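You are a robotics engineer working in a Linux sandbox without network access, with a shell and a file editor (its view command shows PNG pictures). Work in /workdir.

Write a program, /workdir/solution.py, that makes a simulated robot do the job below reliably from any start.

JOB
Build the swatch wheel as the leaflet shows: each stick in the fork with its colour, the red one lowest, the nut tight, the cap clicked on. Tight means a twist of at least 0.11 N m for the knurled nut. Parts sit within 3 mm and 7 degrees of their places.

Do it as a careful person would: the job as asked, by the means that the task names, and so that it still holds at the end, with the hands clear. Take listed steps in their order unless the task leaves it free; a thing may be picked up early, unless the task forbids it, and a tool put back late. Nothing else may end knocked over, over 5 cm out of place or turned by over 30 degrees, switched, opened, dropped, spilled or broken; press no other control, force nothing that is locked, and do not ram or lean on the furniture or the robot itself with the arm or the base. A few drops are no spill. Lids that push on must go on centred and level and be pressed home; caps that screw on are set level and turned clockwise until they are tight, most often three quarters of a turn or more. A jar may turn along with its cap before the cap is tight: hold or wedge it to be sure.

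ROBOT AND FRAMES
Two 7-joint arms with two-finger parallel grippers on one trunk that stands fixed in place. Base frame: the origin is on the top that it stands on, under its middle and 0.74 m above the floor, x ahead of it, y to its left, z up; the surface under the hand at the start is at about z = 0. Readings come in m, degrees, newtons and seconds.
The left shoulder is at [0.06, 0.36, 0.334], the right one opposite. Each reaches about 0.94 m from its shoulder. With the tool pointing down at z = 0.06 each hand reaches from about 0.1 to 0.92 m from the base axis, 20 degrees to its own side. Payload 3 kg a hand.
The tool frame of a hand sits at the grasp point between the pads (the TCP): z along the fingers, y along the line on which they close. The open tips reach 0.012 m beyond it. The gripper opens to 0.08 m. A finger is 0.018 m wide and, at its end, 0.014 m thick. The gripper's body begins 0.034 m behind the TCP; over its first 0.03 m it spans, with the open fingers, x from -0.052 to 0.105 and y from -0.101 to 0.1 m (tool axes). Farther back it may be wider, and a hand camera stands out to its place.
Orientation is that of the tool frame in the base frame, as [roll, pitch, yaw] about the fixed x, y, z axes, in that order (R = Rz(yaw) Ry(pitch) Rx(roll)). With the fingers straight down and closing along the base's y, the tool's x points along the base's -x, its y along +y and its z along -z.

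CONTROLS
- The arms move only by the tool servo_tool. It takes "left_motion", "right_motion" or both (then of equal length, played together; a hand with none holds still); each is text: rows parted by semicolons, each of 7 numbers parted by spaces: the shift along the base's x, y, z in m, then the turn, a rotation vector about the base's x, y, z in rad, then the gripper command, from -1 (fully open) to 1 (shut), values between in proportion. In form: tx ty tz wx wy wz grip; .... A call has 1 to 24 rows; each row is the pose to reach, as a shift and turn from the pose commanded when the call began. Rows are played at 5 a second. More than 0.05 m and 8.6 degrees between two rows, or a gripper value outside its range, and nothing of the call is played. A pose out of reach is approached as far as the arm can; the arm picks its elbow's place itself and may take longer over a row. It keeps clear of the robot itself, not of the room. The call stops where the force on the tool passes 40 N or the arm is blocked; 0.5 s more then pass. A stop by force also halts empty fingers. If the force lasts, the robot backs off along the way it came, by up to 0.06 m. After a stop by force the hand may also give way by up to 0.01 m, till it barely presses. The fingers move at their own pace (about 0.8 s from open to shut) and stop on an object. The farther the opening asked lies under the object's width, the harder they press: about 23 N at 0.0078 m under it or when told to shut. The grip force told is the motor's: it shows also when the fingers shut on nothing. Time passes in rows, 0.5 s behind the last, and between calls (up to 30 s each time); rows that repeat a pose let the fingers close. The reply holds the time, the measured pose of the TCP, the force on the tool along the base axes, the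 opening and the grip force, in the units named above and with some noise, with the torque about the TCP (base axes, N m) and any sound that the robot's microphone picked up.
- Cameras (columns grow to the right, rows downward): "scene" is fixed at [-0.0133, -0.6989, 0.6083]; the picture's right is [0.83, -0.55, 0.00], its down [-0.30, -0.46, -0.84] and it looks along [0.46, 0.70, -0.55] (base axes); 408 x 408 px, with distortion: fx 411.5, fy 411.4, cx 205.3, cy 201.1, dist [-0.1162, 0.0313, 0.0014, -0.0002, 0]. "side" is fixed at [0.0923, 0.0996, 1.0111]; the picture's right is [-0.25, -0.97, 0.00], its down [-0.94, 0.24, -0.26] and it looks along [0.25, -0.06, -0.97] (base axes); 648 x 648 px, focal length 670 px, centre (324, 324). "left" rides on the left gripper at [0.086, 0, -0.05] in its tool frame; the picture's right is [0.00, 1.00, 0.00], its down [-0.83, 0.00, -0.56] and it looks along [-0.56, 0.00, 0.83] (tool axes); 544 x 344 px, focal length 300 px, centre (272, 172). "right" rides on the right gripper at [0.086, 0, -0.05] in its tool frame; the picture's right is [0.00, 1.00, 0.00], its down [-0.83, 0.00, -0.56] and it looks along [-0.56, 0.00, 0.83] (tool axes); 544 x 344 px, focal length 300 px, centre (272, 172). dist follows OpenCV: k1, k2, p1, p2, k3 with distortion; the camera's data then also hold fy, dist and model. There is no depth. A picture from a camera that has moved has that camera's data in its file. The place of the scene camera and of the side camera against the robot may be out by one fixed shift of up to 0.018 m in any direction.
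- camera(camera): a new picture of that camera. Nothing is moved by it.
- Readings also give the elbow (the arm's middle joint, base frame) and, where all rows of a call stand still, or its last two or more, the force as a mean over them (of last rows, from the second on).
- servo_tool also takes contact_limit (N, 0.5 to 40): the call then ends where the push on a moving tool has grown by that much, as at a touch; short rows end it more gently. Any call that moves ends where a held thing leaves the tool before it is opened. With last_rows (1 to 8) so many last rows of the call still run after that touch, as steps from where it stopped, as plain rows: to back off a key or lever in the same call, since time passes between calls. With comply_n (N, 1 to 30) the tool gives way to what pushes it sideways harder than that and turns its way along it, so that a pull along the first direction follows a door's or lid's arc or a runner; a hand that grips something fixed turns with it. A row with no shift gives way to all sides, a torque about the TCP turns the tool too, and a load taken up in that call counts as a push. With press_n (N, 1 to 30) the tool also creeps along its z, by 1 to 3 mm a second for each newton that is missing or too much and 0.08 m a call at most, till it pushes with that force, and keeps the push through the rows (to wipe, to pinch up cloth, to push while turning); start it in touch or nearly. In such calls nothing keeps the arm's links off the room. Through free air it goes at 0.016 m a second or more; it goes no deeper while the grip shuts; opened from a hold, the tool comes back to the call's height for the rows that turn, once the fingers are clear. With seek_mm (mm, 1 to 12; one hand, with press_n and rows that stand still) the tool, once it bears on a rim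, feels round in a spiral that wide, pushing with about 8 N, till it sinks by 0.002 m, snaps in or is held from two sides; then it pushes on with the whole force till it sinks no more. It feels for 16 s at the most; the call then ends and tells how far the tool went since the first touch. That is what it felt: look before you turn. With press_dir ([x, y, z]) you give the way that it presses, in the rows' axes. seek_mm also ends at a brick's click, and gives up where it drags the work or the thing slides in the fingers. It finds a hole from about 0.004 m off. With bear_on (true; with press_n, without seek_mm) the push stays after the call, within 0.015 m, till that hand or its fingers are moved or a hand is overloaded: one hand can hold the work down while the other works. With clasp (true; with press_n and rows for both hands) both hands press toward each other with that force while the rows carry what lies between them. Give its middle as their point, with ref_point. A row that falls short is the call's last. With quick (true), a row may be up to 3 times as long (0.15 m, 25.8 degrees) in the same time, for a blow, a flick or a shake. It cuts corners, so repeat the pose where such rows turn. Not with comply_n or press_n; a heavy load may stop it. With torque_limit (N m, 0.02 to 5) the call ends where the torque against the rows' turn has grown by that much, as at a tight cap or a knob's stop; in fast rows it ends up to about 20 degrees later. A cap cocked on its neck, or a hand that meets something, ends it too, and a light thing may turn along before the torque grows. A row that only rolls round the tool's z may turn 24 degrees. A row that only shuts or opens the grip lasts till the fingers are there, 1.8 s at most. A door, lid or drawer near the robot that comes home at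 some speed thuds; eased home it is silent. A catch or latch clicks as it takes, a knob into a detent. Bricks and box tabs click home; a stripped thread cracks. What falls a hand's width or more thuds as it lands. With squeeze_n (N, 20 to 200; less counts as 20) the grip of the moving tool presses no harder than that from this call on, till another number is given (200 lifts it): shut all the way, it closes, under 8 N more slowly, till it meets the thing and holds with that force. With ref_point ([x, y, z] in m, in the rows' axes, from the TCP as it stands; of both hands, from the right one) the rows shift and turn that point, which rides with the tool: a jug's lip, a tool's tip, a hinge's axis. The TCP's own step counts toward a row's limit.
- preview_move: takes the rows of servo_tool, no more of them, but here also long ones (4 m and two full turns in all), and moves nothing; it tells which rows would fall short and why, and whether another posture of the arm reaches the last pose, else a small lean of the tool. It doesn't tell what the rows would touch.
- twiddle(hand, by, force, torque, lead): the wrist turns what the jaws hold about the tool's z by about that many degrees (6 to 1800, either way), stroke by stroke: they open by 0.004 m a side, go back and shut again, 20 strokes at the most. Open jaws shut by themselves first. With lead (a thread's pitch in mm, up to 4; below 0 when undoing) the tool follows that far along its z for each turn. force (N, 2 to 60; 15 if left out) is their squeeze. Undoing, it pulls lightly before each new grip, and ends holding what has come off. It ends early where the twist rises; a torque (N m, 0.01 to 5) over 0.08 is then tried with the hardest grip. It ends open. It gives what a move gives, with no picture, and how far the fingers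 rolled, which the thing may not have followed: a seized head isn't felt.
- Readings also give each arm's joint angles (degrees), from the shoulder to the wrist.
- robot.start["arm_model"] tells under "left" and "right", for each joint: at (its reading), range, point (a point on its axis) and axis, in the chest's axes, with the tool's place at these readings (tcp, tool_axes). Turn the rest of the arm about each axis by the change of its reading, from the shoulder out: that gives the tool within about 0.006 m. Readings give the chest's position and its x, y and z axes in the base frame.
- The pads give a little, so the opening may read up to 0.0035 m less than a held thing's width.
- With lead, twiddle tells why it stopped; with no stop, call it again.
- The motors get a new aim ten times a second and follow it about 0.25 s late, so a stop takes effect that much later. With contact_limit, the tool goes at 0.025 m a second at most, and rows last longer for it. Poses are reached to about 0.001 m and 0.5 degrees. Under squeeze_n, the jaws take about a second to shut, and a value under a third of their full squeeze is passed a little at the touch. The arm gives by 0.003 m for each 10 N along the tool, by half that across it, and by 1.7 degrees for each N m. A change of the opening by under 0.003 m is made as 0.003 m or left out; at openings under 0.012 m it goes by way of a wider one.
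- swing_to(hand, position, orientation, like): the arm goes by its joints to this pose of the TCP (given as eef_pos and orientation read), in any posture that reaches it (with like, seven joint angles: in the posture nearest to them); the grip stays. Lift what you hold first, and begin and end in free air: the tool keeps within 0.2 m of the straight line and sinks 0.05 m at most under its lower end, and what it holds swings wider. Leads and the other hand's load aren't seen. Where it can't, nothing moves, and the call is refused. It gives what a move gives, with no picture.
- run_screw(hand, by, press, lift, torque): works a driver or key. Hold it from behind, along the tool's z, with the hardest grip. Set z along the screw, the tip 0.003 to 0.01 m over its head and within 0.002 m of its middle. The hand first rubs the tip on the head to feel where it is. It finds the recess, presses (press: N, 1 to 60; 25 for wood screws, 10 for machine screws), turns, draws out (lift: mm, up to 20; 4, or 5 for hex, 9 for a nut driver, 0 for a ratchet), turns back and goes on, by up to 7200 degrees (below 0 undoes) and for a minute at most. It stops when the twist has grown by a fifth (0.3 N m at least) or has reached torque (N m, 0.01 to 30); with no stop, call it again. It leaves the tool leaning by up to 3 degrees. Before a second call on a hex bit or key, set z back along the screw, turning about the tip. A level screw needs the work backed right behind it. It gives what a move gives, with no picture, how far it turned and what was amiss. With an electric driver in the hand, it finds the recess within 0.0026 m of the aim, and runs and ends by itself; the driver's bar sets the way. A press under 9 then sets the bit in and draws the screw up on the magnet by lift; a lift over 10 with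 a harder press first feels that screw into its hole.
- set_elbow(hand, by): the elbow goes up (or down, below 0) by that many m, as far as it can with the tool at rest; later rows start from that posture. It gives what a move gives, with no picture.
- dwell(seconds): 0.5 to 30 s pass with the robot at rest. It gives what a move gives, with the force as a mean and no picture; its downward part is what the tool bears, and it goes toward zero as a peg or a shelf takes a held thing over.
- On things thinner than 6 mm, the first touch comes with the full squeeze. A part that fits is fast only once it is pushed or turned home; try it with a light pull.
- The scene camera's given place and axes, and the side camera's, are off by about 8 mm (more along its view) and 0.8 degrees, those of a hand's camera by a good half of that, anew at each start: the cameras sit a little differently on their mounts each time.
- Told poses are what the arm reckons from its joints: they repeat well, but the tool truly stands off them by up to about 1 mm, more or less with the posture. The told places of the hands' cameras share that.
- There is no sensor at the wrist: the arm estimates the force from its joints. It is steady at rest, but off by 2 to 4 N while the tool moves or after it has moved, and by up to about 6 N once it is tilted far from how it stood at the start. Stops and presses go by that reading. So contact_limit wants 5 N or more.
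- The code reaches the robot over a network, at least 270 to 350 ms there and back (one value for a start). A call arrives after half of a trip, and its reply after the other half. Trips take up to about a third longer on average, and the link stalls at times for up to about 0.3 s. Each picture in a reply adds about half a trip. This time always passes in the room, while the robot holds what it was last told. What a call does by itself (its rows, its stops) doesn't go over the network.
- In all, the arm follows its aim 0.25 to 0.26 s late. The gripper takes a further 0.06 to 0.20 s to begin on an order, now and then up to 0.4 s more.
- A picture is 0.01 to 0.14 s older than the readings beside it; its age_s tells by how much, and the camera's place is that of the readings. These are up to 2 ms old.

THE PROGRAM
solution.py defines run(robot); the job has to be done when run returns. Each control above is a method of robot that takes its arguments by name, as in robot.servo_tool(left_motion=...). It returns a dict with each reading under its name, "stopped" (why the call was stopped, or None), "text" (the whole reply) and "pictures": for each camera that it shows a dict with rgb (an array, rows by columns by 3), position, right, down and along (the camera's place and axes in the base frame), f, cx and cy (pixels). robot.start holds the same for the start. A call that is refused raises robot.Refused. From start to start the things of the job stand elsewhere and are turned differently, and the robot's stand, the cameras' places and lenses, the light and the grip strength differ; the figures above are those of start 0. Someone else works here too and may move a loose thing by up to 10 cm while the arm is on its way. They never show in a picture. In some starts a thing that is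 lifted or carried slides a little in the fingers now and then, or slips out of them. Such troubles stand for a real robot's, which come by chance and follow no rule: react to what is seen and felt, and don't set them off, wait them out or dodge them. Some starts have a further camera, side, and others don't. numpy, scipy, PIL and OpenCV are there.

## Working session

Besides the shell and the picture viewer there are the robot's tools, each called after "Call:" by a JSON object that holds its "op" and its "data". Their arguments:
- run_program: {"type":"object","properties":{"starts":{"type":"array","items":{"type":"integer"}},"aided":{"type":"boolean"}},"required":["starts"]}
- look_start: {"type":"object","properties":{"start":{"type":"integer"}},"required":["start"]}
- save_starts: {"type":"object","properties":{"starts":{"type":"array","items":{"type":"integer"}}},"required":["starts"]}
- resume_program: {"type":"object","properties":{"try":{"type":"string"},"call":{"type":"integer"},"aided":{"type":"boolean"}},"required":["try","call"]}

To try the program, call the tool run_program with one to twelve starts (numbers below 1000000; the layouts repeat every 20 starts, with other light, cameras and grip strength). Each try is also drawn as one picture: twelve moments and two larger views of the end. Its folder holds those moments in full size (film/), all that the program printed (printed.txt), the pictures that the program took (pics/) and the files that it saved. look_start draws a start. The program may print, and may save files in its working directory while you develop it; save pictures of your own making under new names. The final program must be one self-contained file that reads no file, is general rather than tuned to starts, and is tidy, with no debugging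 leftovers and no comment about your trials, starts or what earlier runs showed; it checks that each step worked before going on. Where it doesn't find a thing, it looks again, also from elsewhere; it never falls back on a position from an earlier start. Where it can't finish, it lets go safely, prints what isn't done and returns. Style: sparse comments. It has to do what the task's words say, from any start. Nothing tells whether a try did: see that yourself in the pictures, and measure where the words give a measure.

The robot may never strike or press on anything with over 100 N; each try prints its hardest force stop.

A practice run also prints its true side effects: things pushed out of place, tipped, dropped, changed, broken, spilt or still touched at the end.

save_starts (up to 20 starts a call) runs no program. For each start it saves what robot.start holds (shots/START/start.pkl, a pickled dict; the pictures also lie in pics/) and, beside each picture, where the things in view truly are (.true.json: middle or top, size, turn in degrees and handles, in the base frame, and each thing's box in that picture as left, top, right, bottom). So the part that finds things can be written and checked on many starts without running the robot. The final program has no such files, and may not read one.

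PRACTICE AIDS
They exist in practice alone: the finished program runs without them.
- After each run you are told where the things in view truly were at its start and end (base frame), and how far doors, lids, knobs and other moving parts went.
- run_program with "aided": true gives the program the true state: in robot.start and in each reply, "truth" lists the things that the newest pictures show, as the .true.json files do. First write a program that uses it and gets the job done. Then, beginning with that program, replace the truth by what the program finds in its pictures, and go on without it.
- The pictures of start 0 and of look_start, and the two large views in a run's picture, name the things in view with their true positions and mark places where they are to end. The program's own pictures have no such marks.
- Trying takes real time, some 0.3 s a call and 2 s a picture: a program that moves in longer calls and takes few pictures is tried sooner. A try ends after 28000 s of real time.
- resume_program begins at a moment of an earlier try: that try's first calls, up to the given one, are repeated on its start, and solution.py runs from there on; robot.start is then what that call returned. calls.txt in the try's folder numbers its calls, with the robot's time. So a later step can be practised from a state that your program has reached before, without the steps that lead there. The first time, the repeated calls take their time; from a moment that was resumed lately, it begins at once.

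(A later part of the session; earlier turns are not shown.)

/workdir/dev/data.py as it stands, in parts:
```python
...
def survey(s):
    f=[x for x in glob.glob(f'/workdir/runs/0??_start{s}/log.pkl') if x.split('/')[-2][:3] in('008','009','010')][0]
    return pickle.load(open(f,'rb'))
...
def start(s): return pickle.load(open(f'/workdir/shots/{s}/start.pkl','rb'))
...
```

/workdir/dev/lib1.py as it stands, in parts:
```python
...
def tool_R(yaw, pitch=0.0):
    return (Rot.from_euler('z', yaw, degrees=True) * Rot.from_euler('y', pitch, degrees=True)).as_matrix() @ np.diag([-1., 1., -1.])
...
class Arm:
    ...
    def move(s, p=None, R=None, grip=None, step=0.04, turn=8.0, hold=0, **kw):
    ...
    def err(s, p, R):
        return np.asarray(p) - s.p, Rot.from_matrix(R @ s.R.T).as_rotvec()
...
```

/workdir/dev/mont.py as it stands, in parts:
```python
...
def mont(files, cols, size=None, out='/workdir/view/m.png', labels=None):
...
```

```bash
cd /workdir; ls; ls dev runs view; cat dev/lib1.py; cat dev/geo.py; cat dev/data.py; cat dev/mont.py; cat dev/showlog.py
```

```text
dev
pics
runs
shots
solution.py
start0
view
dev:
ba1.pkl
ba1.py
data.py
geo.py
lib0.py
lib1.py
mont.py
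showlog.py

runs:
002_start1
003_start0
004_start0
005_start0
006_start0
007_start0
008_start5
009_start0
009_start1
009_start10
009_start2
009_start3
009_start4
009_start6
009_start7
009_start8
009_start9
010_start11
010_start12
010_start13
010_start14
010_start15
010_start16
010_start17
010_start18
010_start19

view:
a.png
b.png
import numpy as np, cv2, pickle
from scipy.spatial.transform import Rotation as Rot
np.set_printoptions(precision=2, suppress=True, linewidth=170)

def tool_R(yaw, pitch=0.0):
    return (Rot.from_euler('z', yaw, degrees=True) * Rot.from_euler('y', pitch, degrees=True)).as_matrix() @ np.diag([-1., 1., -1.])
def gv(w): return 1 - w / 0.04
LOG = []
class Arm:
    def __init__(s, robot, side):
        s.robot, s.side = robot, side
        s.take(robot.start); s.sync()
        s.grip = gv(s.r[side + '_gripper_width']) if s.r[side + '_gripper_force'] < 5 else 1
        s.grip = float(np.clip(s.grip, -1, 1))
    def sync(s): s.cp, s.cR = s.p.copy(), s.R.copy()
    def take(s, r):
        s.r = r
        s.p = np.array(r[s.side + '_eef_pos'], float)
        s.R = Rot.from_euler('xyz', r[s.side + '_orientation'], degrees=True).as_matrix()
        return r
    def move(s, p=None, R=None, grip=None, step=0.04, turn=8.0, hold=0, **kw):
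        R = s.cR if R is None else R
        p = s.cp if p is None else np.asarray(p, float)
        if grip is not None: s.grip = grip
        while True:
            d = p - s.cp
            w = Rot.from_matrix(R @ s.cR.T).as_rotvec()
            n = int(max(1, np.ceil(np.linalg.norm(d) / step), np.ceil(np.degrees(np.linalg.norm(w)) / turn)))
            m = min(n, 24 - hold)
            rows = [np.r_[d * k / n, w * k / n, s.grip] for k in range(1, m + 1)]
            s.cp, s.cR = s.cp + rows[-1][:3], Rot.from_rotvec(rows[-1][3:6]).as_matrix() @ s.cR
            rows += [rows[-1]] * hold
            r = s.take(s.robot.servo_tool(**{s.side + '_motion': '; '.join(' '.join('%.6f' % v for v in row) for row in rows)}, **kw))
            if r['stopped']:
                print('STOP', r['stopped']); s.sync()
            if m == n or r['stopped']:
                return r
    def err(s, p, R):
        return np.asarray(p) - s.p, Rot.from_matrix(R @ s.R.T).as_rotvec()
    def fine(s, p, R, tag=''):
        for i in range(5):
            e, w = s.err(p, R)
            print('   fine', tag, e * 1e3, np.degrees(w))
            if np.linalg.norm(e) < 0.00022 and np.linalg.norm(w) < 0.003: break
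            s.move(s.cp + e, Rot.from_rotvec(w).as_matrix() @ s.cR, hold=1)
    def show(s, tag):
        r = s.r; k = s.side + '_'
        print(tag, 'p', s.p * 1e3, 'cmd-p', (s.cp - s.p) * 1e3, 'F', r[k + 'contact_force'], 'w', r[k + 'gripper_width'], r[k + 'gripper_force'], 'q', r[k + 'joint angles'])
    def look(s, tag='', cam=None):
        r = s.robot.camera(camera=cam or s.side)
        pic = r['pictures'][cam or s.side]
        LOG.append(dict(tag=tag, pic=pic, arm=s.r, side=s.side, truth=r.get('truth')))
        return pic
def truth(r, name):
    return [t for t in r['truth'] if t['name'].startswith(name)][0]
def save(): pickle.dump(LOG, open('log.pkl', 'wb'))
import numpy as np, cv2, json
def load(path):
    c=json.load(open(path.replace('.png','.json')))
    c={k:(np.array(v,float) if isinstance(v,list) else v) for k,v in c.items()}
    c['rgb']=cv2.imread(path)[:,:,::-1].copy()
    return c
def ray(c,u,v):
    d=c['along']+c['right']*(u-c['cx'])/c['f']+c['down']*(v-c['cy'])/c['f']
    return d/np.linalg.norm(d)
def onz(c,u,v,z):
    d=ray(c,u,v); return c['position']+d*(z-c['position'][2])/d[2]
def tri(obs):
    A=np.zeros((3,3)); b=np.zeros(3)
    for c,u,v in obs:
        d=ray(c,u,v); M=np.eye(3)-np.outer(d,d); A+=M; b+=M@c['position']
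    return np.linalg.solve(A,b)
def proj(c,P):
    d=np.atleast_2d(P)-c['position']; z=d@c['along']
    return np.c_[c['cx']+c['f']*(d@c['right'])/z, c['cy']+c['f']*(d@c['down'])/z]
def rect(c,centre,z,half,res,yaw=0):
    n=int(2*half/res); a=np.radians(yaw)
    s=(np.arange(n)-n/2+0.5)*res
    X,Y=np.meshgrid(-s,-s,indexing='ij')
    P=np.stack([centre[0]+X*np.cos(a)-Y*np.sin(a),centre[1]+X*np.sin(a)+Y*np.cos(a),np.full_like(X,z)],-1).reshape(-1,3)
    uv=proj(c,P).reshape(n,n,2).astype('float32')
    return cv2.remap(c['rgb'],uv[...,0]-.5,uv[...,1]-.5,cv2.INTER_CUBIC)
def plane(c,O,ex,ey,xr,yr,res,grid=0.005,gamma=0.6):
    xs=np.arange(xr[0],xr[1],res)+res/2; ys=np.arange(yr[1],yr[0],-res)-res/2
    X,Y=np.meshgrid(xs,ys)
    P=np.asarray(O)+X.reshape(-1,1)*np.asarray(ex)+Y.reshape(-1,1)*np.asarray(ey)
    uv=proj(c,P).reshape(*X.shape,2).astype('float32')
    im=cv2.remap(np.ascontiguousarray(c['rgb'][:,:,::-1]),uv[...,0]-.5,uv[...,1]-.5,cv2.INTER_CUBIC)
    im=(255*(im/255.)**gamma).astype('uint8')
    if grid:
        for x in np.arange(np.ceil(xr[0]/grid),xr[1]/grid)*grid:
            u=int(round((x-xr[0])/res-.5)); im[::4,min(u,im.shape[1]-1)]=(0,255,255); cv2.putText(im,'%g'%round(x*1e3),(u+1,im.shape[0]-3),0,0.33,(0,255,255))
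        for y in np.arange(np.ceil(yr[0]/grid),yr[1]/grid)*grid:
            v=int(round((yr[1]-y)/res-.5)); im[min(v,im.shape[0]-1),::4]=(0,255,255); cv2.putText(im,'%g'%round(y*1e3),(1,v-1),0,0.33,(0,255,255))
    return im
from scipy.spatial.transform import Rotation as Rot
def corr(c,h,dt=np.zeros(3)):
    A=np.c_[c['right'],c['down'],c['along']]; A=Rot.from_matrix(A).as_matrix()
    B=A@Rot.from_rotvec(h[3:]).as_matrix()
    d=dict(c); d['position']=c['position']+A@h[:3]+dt; d['right'],d['down'],d['along']=B.T
    return d
import glob,pickle,json,numpy as np
from scipy.spatial.transform import Rotation as Rot
def survey(s):
    f=[x for x in glob.glob(f'/workdir/runs/0??_start{s}/log.pkl') if x.split('/')[-2][:3] in('008','009','010')][0]
    return pickle.load(open(f,'rb'))
def truth(s):
    T={}
    for f in glob.glob(f'/workdir/shots/{s}/pics/*.true.json'):
        for t in json.load(open(f))['things']: T[t['name']]=t
    return T
def start(s): return pickle.load(open(f'/workdir/shots/{s}/start.pkl','rb'))
def pose(r,side): return np.array(r[side+'_eef_pos']),Rot.from_euler('xyz',r[side+'_orientation'],degrees=True).as_matrix()
import sys, cv2, numpy as np
def mont(files, cols, size=None, out='/workdir/view/m.png', labels=None):
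    ims=[]
    for i,f in enumerate(files):
        im=cv2.imread(f) if isinstance(f,str) else f
        if size: im=cv2.resize(im,size,interpolation=cv2.INTER_AREA if size[0]<im.shape[1] else cv2.INTER_CUBIC)
        im=im.copy()
        if labels: cv2.putText(im,str(labels[i]),(4,16),0,0.55,(0,255,255),1,cv2.LINE_AA)
        ims.append(im)
    while len(ims)%cols: ims.append(np.zeros_like(ims[0]))
    cv2.imwrite(out,np.vstack([np.hstack(ims[i:i+cols]) for i in range(0,len(ims),cols)]))
import sys,glob,pickle; sys.path.insert(0,'/workdir/dev')
from mont import *
run=sorted(glob.glob('/workdir/runs/%s*'%sys.argv[1]))[-1]
log=pickle.load(open(run+'/log.pkl','rb'))
idx=eval(sys.argv[2]) if len(sys.argv)>2 else range(len(log))
cols=int(sys.argv[3]) if len(sys.argv)>3 else 3
g=lambda im:(255*(im/255.)**0.8).astype('uint8')
ims=[g(cv2.resize(cv2.rotate(log[i]['pic']['rgb'][:,:,::-1],cv2.ROTATE_180),(544,344))) for i in idx]
mont(ims,cols,None if cols<=3 else (408,258),'/workdir/view/a.png',['%d %s'%(i,log[i]['tag']) for i in idx])
```

```bash
cd /workdir; cat solution.py; cat dev/ba1.py
```

```text
import numpy as np, cv2, pickle
from scipy.spatial.transform import Rotation as Rot
np.set_printoptions(precision=2, suppress=True, linewidth=170)

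def tool_R(yaw, pitch=0.0):
    return (Rot.from_euler('z', yaw, degrees=True) * Rot.from_euler('y', pitch, degrees=True)).as_matrix() @ np.diag([-1., 1., -1.])
def gv(w): return 1 - w / 0.04
LOG = []
class Arm:
    def __init__(s, robot, side):
        s.robot, s.side = robot, side
        s.take(robot.start); s.sync()
        s.grip = gv(s.r[side + '_gripper_width']) if s.r[side + '_gripper_force'] < 5 else 1
        s.grip = float(np.clip(s.grip, -1, 1))
    def sync(s): s.cp, s.cR = s.p.copy(), s.R.copy()
    def take(s, r):
        s.r = r
        s.p = np.array(r[s.side + '_eef_pos'], float)
        s.R = Rot.from_euler('xyz', r[s.side + '_orientation'], degrees=True).as_matrix()
        return r
    def move(s, p=None, R=None, grip=None, step=0.04, turn=8.0, hold=0, **kw):
        R = s.cR if R is None else R
        p = s.cp if p is None else np.asarray(p, float)
        if grip is not None: s.grip = grip
        while True:
            d = p - s.cp
            w = Rot.from_matrix(R @ s.cR.T).as_rotvec()
            n = int(max(1, np.ceil(np.linalg.norm(d) / step), np.ceil(np.degrees(np.linalg.norm(w)) / turn)))
            m = min(n, 24 - hold)
            rows = [np.r_[d * k / n, w * k / n, s.grip] for k in range(1, m + 1)]
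            s.cp, s.cR = s.cp + rows[-1][:3], Rot.from_rotvec(rows[-1][3:6]).as_matrix() @ s.cR
            rows += [rows[-1]] * hold
            r = s.take(s.robot.servo_tool(**{s.side + '_motion': '; '.join(' '.join('%.6f' % v for v in row) for row in rows)}, **kw))
            if r['stopped']:
                print('STOP', r['stopped']); s.sync()
            if m == n or r['stopped']:
                return r
    def err(s, p, R):
        return np.asarray(p) - s.p, Rot.from_matrix(R @ s.R.T).as_rotvec()
    def fine(s, p, R, tag=''):
        for i in range(5):
            e, w = s.err(p, R)
            print('   fine', tag, e * 1e3, np.degrees(w))
            if np.linalg.norm(e) < 0.00022 and np.linalg.norm(w) < 0.003: break
            s.move(s.cp + e, Rot.from_rotvec(w).as_matrix() @ s.cR, hold=1)
    def show(s, tag):
        r = s.r; k = s.side + '_'
        print(tag, 'p', s.p * 1e3, 'cmd-p', (s.cp - s.p) * 1e3, 'F', r[k + 'contact_force'], 'w', r[k + 'gripper_width'], r[k + 'gripper_force'], 'q', r[k + 'joint angles'])
    def look(s, tag='', cam=None):
        r = s.robot.camera(camera=cam or s.side)
        pic = r['pictures'][cam or s.side]
        LOG.append(dict(tag=tag, pic=pic, arm=s.r, side=s.side, truth=r.get('truth')))
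        return pic
def truth(r, name):
    return [t for t in r['truth'] if t['name'].startswith(name)][0]
def save(): pickle.dump(LOG, open('log.pkl', 'wb'))

def run(robot):
    try: go(robot)
    finally: save()

def go(robot):
    L, Rr = Arm(robot, 'left'), Arm(robot, 'right')
    Z = np.array([0, 0, 1.])
    def cam_at(a, c, yaw, pitch):
        R = tool_R(yaw, pitch)
        a.move(np.array(c) - R @ [0.086, 0, -0.05], R, step=0.048, hold=1); a.look('survey')
    for a, s in ((L, 1), (Rr, -1)):
        a.move(a.cp + [-0.03, 0, 0.38 - a.cp[2]], step=0.048)
        cam_at(a, [0.33, 0.33 * s, 0.50], 0, 30)
    for a, s in ((L, 1), (Rr, -1)):
        cam_at(a, [0.30, 0.05 * s, 0.50], 0, 30)
        cam_at(a, [0.36, 0.33 * s, 0.50], 0, 10)
import sys,glob,pickle; sys.path.insert(0,'/workdir/dev')
from geo import *
from scipy.spatial.transform import Rotation as Rot
from scipy.optimize import least_squares
from scipy.ndimage import map_coordinates, gaussian_filter1d
np.set_printoptions(precision=4,suppress=True,linewidth=170)
log=pickle.load(open('/workdir/runs/005_start0/explore1.pkl','rb'))[:13]
pics=[l['pictures']['right'] for l in log]
def corr(c,h,dt=np.zeros(3)):
    A=np.c_[c['right'],c['down'],c['along']]; A=Rot.from_matrix(A).as_matrix()
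    B=A@Rot.from_rotvec(h[3:]).as_matrix()
    d=dict(c); d['position']=c['position']+A@h[:3]+dt; d['right'],d['down'],d['along']=B.T
    return d
def dots(g):
    a=g[2]-np.arange(13)*2*np.pi/13
    return np.c_[g[0]+g[4]*np.cos(a),g[1]+g[4]*np.sin(a),np.full(13,g[3])]
def measure(c,g,win):
    gray=c['rgb'].astype(float).mean(2)
    out=[]
    for k,D in enumerate(dots(g)):
        for t in np.arange(32)*2*np.pi/32:
            rs=g[5]+np.linspace(-win,win,41)
            uv=proj(c,D+np.outer(rs,[np.cos(t),np.sin(t),0]))
            if uv.min()<3 or uv[:,0].max()>540 or uv[:,1].max()>340: continue
            # skip what the forks hide
            P=D+g[5]*np.array([np.cos(t),np.sin(t),0]); d=c['position']-P
            Q=P+np.outer(np.linspace(0,0.05,26)/d[2],d)
            rr=np.hypot(Q[:,0]-g[0],Q[:,1]-g[1]); 
            if ((rr<0.0725)&(rr>0.058)&(Q[:,2]<g[3]+0.024+0.002*k)).any(): continue
            p=map_coordinates(gray,[uv[:,1]-.5,uv[:,0]-.5],order=3)
            gr=-np.gradient(p); i=gr.argmax()
            if i in(0,40) or p.max()-p[i:].min()<30: continue
            o=0.5*(gr[i-1]-gr[i+1])/(gr[i-1]-2*gr[i]+gr[i+1])
            out.append((k,*(uv[i]+o*(uv[i+1]-uv[i]))))
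    return np.array(out)
def res(c,g,m):
    d=c['along']+np.outer((m[:,1]-c['cx'])/c['f'],c['right'])+np.outer((m[:,2]-c['cy'])/c['f'],c['down'])
    P=c['position']+d*((g[3]-c['position'][2])/d[:,2])[:,None]
    return (np.linalg.norm(P-dots(g)[m[:,0].astype(int)],axis=1)-g[5])*1e3
g=np.array([0.320,-0.003,np.radians(180),0.012,0.079,0.0085]); h=np.zeros(6); dt=np.zeros((13,3))
for win,free in ((0.005,0),(0.004,0),(0.003,0),(0.002,1),(0.0015,1),(0.0015,1)):
    M=[measure(corr(c,h,t),g,win) for c,t in zip(pics,dt)]
    def f(x):
        T=x[12:].reshape(-1,3) if free else dt
        return np.concatenate([res(corr(c,x[6:12],t),x[:6],m) for c,m,t in zip(pics,M,T)]+[T.ravel()*1e3*0.5])
    s=least_squares(f,np.r_[g,h,dt.ravel() if free else []],loss='soft_l1',f_scale=0.15,x_scale=1e-3)
    g,h=s.x[:6],s.x[6:12]
    if free: dt=s.x[12:].reshape(-1,3)
    print(win,[len(m) for m in M],'mad',np.median(abs(s.fun)),g*[1e3,1e3,57.3,1e3,1e3,1e3],h*np.repeat([1e3,57.3],3))
print(dt*1e3)
pickle.dump((g,h,dt,[corr(c,h,t) for c,t in zip(pics,dt)]),open('/workdir/dev/ba1.pkl','wb'))
```

View /workdir/start0/pics/000_scene.png

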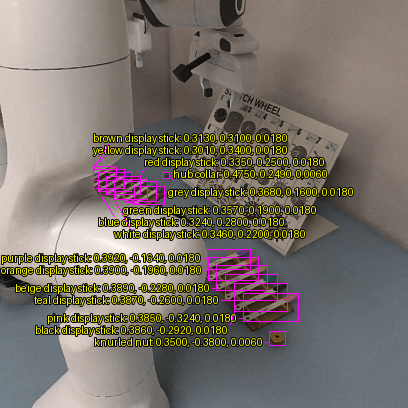

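```bash
cd /workdir; python3 - <<'E'
import sys; sys.path.insert(0,'dev')
from data import *; from mont import *
L=survey(0)
ims=[cv2.rotate(l['pic']['rgb'][:,:,::-1],cv2.ROTATE_180) for l in L]
mont(ims,3,None,'view/a.png')
s=start(0)
print(s.keys())
print(s['arm_model'])
print({k:(v.keys()) for k,v in s['pictures'].items()})
E
```

```text
dict_keys(['stopped', 'text', 'time', 'left_eef_pos', 'left_orientation', 'left_contact_force', 'left_ft_torque', 'left_gripper_width', 'left_gripper_force', 'left_joint angles', 'left_elbow', 'right_eef_pos', 'right_orientation', 'right_contact_force', 'right_ft_torque', 'right_gripper_width', 'right_gripper_force', 'right_joint angles', 'right_elbow', 'chest position', 'chest axes', 'pictures', 'arm_model'])
{'left': {'at': [-1.66, -29.36, 0.7, 148.22, 0.38, 61.07, -1.32], 'range': [[-164.0, 164.0], [-99.0, 99.0], [-164.0, 164.0], [6.0, 174.0], [-164.0, 164.0], [-33.0, 179.0], [-209.0, 119.0]], 'point': [[0.06, 0.36, 0.0], [0.06, 0.36, 0.0], [-0.0949, 0.3555, 0.2755], [-0.023, 0.3566, 0.3159], [0.3531, 0.3642, 0.2028], [0.3531, 0.3642, 0.2028], [0.4412, 0.3661, 0.0959]], 'axis': [[0.0, 0.0, -1.0], [-0.029, 0.9996, 0.0], [0.4901, 0.0142, -0.8716], [-0.0184, 0.9998, 0.006], [-0.8755, -0.019, 0.4828], [-0.0216, 0.9998, 0.0001], [-0.0011, -0.0002, 1.0]], 'slides': [False, False, False, False, False, False, False], 'tcp': [0.4413, 0.3661, -0.0041], 'tool_axes': [[-1.0, 0.0015, -0.0011], [0.0015, 1.0, 0.0002], [0.0011, 0.0002, -1.0]]}, 'right': {'at': [35.83, 2.98, 4.78, 117.51, -0.31, 59.52, 40.76], 'range': [[-164.0, 164.0], [-99.0, 99.0], [-164.0, 164.0], [6.0, 174.0], [-164.0, 164.0], [-33.0, 179.0], [-209.0, 119.0]], 'point': [[0.06, -0.36, 0.0], [0.06, -0.36, 0.0], [0.0733, -0.3504, 0.3156], [0.1359, -0.2967, 0.3113], [0.4185, -0.0537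, 0.1877], [0.4185, -0.0537, 0.1877], [0.4852, 0.0037, 0.0807]], 'axis': [[0.0, 0.0, 1.0], [-0.5854, 0.8107, 0.0], [0.0421, 0.0304, 0.9986], [-0.6508, 0.7592, 0.0043], [0.6529, 0.5626, -0.5072], [-0.6529, 0.7575, -0.0003], [0.0002, -0.0001, -1.0]], 'slides': [False, False, False, False, False, False, False], 'tcp': [0.4852, 0.0037, -0.0193], 'tool_axes': [[-1.0, -0.0001, -0.0002], [-0.0001, 1.0, -0.0001], [0.0002, -0.0001, -1.0]]}}
{'scene': dict_keys(['position', 'right', 'down', 'along', 'f', 'cx', 'cy', 'fy', 'dist', 'model', 'age_s', 'rgb']), 'right': dict_keys(['position', 'right', 'down', 'along', 'f', 'cx', 'cy', 'age_s', 'rgb']), 'left': dict_keys(['position', 'right', 'down', 'along', 'f', 'cx', 'cy', 'age_s', 'rgb']), 'side': dict_keys(['position', 'right', 'down', 'along', 'f', 'cx', 'cy', 'age_s', 'rgb'])}
```

View /workdir/view/a.png

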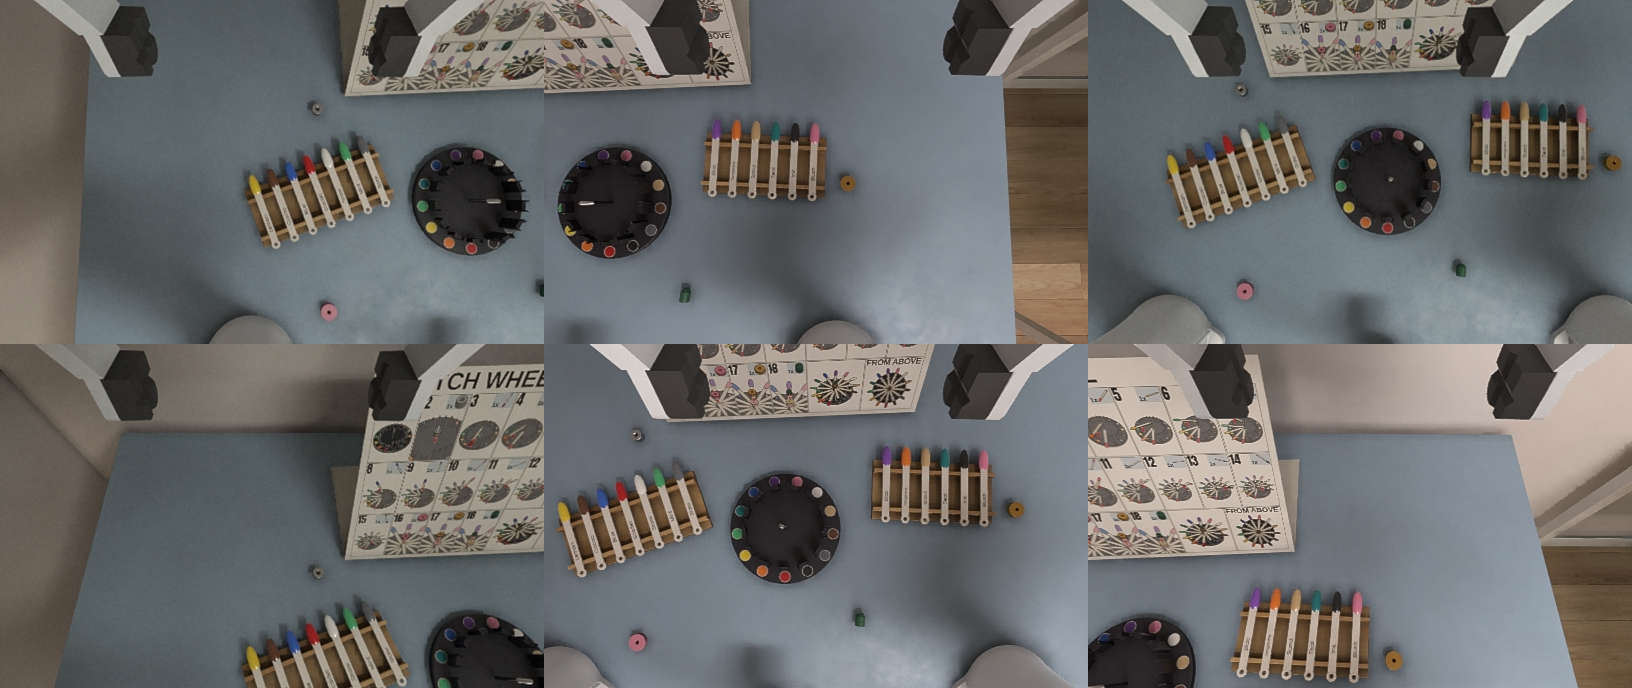

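```bash
cd /workdir; python3 - <<'E'
import sys; sys.path.insert(0,'dev')
from data import *; from mont import *
ims=[cv2.rotate(survey(s)[2]['pic']['rgb'][:,:,::-1],cv2.ROTATE_180) for s in range(20)]
mont(ims,4,(408,258),'view/a.png',list(range(20)))
E
cat dev/lib1.py > solution.py; cat >> solution.py <<'E'

def run(robot):
    a = Arm(robot, 'right')
    for yaw, P in ((14, [0.36, 0.01, 0.14]), (152, [0.28, 0.02, 0.14])):
        R = tool_R(yaw); P = np.array(P)
        a.move(P + [0, 0, 0.05], R, hold=1)
        def rep(tag):
            e, w = a.err(a.cp, a.cR)
            hole = a.p + a.R @ [0.04, 0, 0.01] - (a.cp + a.cR @ [0.04, 0, 0.01])
            print(tag, 'tcp', -e * 1e3, 'hole', hole * 1e3, 'rot', -np.degrees(w), 't', a.r['time'])
        for i in range(5):
            a.move(P + [0, 0, 0.012]); a.move(P, step=0.004, hold=1); rep('updown')
        for i in range(10):
            a.move(a.cp - [0, 0, 0.003], hold=1); rep('step')
        for i in range(4):
            a.move(P + [0, 0, 0.012]); a.move(P, step=0.001, hold=1); rep('slow')
        for i in range(4):
            a.move(P + [0, 0, 0.03]); a.move(P, step=0.03, hold=1); rep('fast')
        a.move(P + [0, 0, 0.05])
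    for like in (None,):
        r = robot.swing_to(hand='right', position=[0.4, -0.25, 0.2], orientation=[180, 0, 180])
        print(r['text'])
        r = robot.swing_to(hand='right', position=[0.4, -0.25, 0.2], orientation=[180, 0, 180], like=[50, 10, -30, 130, 0, 50, 20])
        print(r['text'])
E
```

```text
(no output)
```

View /workdir/view/a.png

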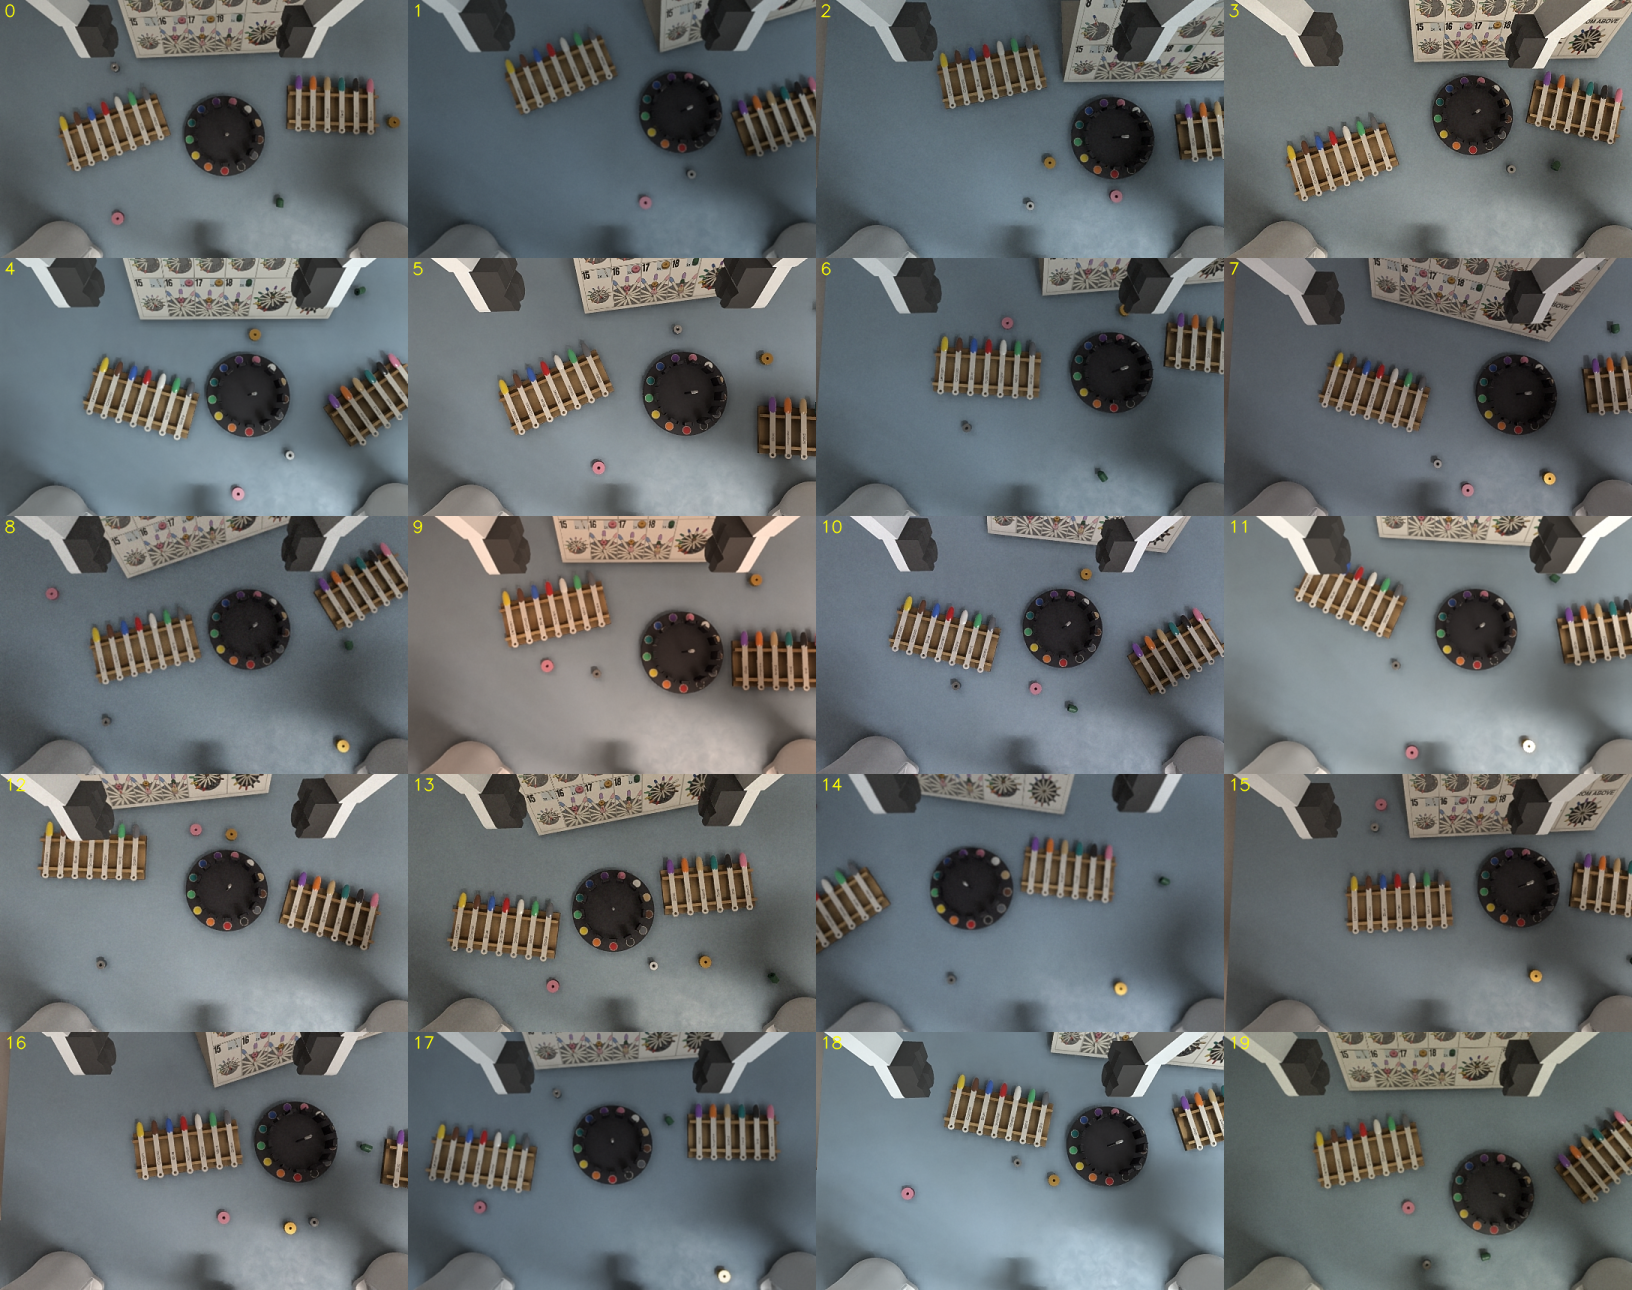

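Call:
{"op": "run_program", "data": {"starts": [0]}}

```text
start 0: the program ran to its end; ended at 124 s after 78 calls; force stops 0; side effects: none; picture: runs/011_start0/film.png
truly, at the start (base frame, m): hub collar middle [0.475, 0.249, 0.006], turned -8.0 degrees; red display stick middle [0.335, 0.25, 0.018], turned 20.0 degrees; orange display stick middle [0.39, -0.196, 0.018], turned -2.0 degrees; yellow display stick middle [0.301, 0.34, 0.018], turned 20.0 degrees; green display stick middle [0.357, 0.19, 0.018], turned 20.0 degrees; teal display stick middle [0.387, -0.26, 0.018], turned -2.0 degrees; blue display stick middle [0.324, 0.28, 0.018], turned 20.0 degrees; purple display stick middle [0.392, -0.164, 0.018], turned -2.0 degrees; pink display stick middle [0.385, -0.324, 0.018], turned -2.0 degrees; white display stick middle [0.346, 0.22, 0.018], turned 20.0 degrees; beige display stick middle [0.389, -0.228, 0.018], turned -2.0 degrees; brown display stick middle [0.313, 0.31, 0.018], turned 20.0 degrees; grey display stick middle [0.368, 0.16, 0.018], turned 20.0 degrees; black display stick middle [0.386, -0.292, 0.018], turned -2.0 degrees; hub washer middle [0.139, 0.234, 0.004], turned 62.0 degrees; knurled nut middle [0.35, -0.38, 0.006], turned -147.0 degrees
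truly, at the end (base frame, m): hub collar middle [0.475, 0.249, 0.006], turned -8.0 degrees; red display stick middle [0.335, 0.25, 0.018], turned 20.0 degrees; orange display stick middle [0.39, -0.196, 0.018], turned -2.0 degrees; yellow display stick middle [0.301, 0.34, 0.018], turned 20.0 degrees; green display stick middle [0.357, 0.19, 0.018], turned 20.0 degrees; teal display stick middle [0.387, -0.26, 0.018], turned -2.0 degrees; blue display stick middle [0.324, 0.28, 0.018], turned 20.0 degrees; purple display stick middle [0.392, -0.164, 0.018], turned -2.0 degrees; pink display stick middle [0.385, -0.324, 0.018], turned -2.0 degrees; white display stick middle [0.346, 0.22, 0.018], turned 20.0 degrees; beige display stick middle [0.389, -0.228, 0.018], turned -2.0 degrees; brown display stick middle [0.313, 0.31, 0.018], turned 20.0 degrees; grey display stick middle [0.368, 0.16, 0.018], turned 20.0 degrees; black display stick middle [0.386, -0.292, 0.018], turned -2.0 degrees; hub washer middle [0.139, 0.234, 0.004], turned 62.0 degrees; knurled nut middle [0.35, -0.38, 0.006], turned -147.0 degrees
cp [-0.1  0.1 -0. ] hole [-0.1   0.06  0.07] rot [ 0.13 -0.18 -0.1 ] t 83.2
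step tcp [-0.1  0.2  0.4] hole [-0.13  0.1   0.47] rot [ 0.13 -0.18 -0.2 ] t 84.5
step tcp [-0.2  0.1  0. ] hole [-0.24 -0.02  0.07] rot [ 0.04 -0.14 -0.2 ] t 85.8
step tcp [-0.2  0.1  0.2] hole [-0.24 -0.02  0.27] rot [ 0.04 -0.14 -0.2 ] t 87.0
step tcp [-0.1  0.1 -0.2] hole [-0.13 -0.   -0.13] rot [ 0.13 -0.18 -0.2 ] t 88.2
slow tcp [-0.  -0.2  0.4] hole [-0.04 -0.32  0.47] rot [ 0.04 -0.14 -0.2 ] t 93.0
slow tcp [ 0.2 -0.1  0.1] hole [ 0.16 -0.22  0.17] rot [ 0.04 -0.14 -0.2 ] t 97.7
slow tcp [ 0.2 -0.  -0. ] hole [ 0.16 -0.12  0.07] rot [ 0.04 -0.14 -0.2 ] t 102.3
slow tcp [-0.   0.3  0.2] hole [-0.04  0.18  0.27] rot [ 0.04 -0.14 -0.2 ] t 106.9
fast tcp [ 0.1 -0.   0.2] hole [ 0.1  -0.04  0.27] rot [ 0.13 -0.18 -0.1 ] t 109.3
fast tcp [-0.4  0.1  0.3] hole [-0.4   0.06  0.37] rot [ 0.13 -0.18 -0.1 ] t 111.6
fast tcp [0.2 0.1 0.4] hole [0.19 0.05 0.47] rot [ 0.04 -0.14 -0.1 ] t 113.9
fast tcp [0.4 0.4 0.1] hole [0.39 0.35 0.17] rot [ 0.04 -0.14 -0.1 ] t 116.1
time: 120.5
left_eef_pos: [0.4413, 0.3662, 0.33]
left_orientation: [180.0, 0.1, 179.9]
left_contact_force: [1.1, 1.4, 0.2]
left_ft_torque: [-0.19, 0.1, -0.07]
left_gripper_width: 0.0799
left_gripper_force: 0.0
left_joint angles: [-1.7, -29.4, 0.7, 148.2, 0.4, 61.1, -1.3]
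left_elbow: [-0.023, 0.3569, 0.6499]
right_eef_pos: [0.4, -0.2504, 0.1997]
right_orientation: [-180.0, -0.2, 179.6]
right_contact_force: [0.0, 0.6, 1.8]
right_ft_torque: [0.07, 0.26, 0.09]
right_gripper_width: 0.0799
right_gripper_force: 0.2
right_joint angles: [-29.9, -30.4, 53.0, 160.3, 35.0, 45.0, -7.1]
right_elbow: [-0.009, -0.244, 0.6321]
chest position: [-0.0, -0.0001, 0.334]
chest axes: [[1.0, 0.0, 0.0], [0.0, 1.0, 0.0], [0.0, 0.0, 1.0]]
time: 123.7
left_eef_pos: [0.4413, 0.3663, 0.33]
left_orientation: [180.0, 0.1, 179.9]
left_contact_force: [1.1, 1.5, 0.0]
left_ft_torque: [-0.2, 0.09, -0.07]
left_gripper_width: 0.0799
left_gripper_force: 0.0
left_joint angles: [-1.7, -29.4, 0.7, 148.2, 0.4, 61.1, -1.3]
left_elbow: [-0.023, 0.3569, 0.6499]
right_eef_pos: [0.4002, -0.2501, 0.2]
right_orientation: [-180.0, 0.0, -179.8]
right_contact_force: [-0.5, -0.9, 0.5]
right_ft_torque: [0.25, 0.12, -0.06]
right_gripper_width: 0.0799
right_gripper_force: 0.1
right_joint angles: [39.4, -21.8, -23.9, 162.0, -13.8, 38.8, 27.7]
right_elbow: [0.0449, -0.416, 0.6548]
chest position: [-0.0, -0.0001, 0.334]
chest axes: [[1.0, 0.0, 0.0], [0.0, 1.0, 0.0], [0.0, 0.0, 1.0]]
```

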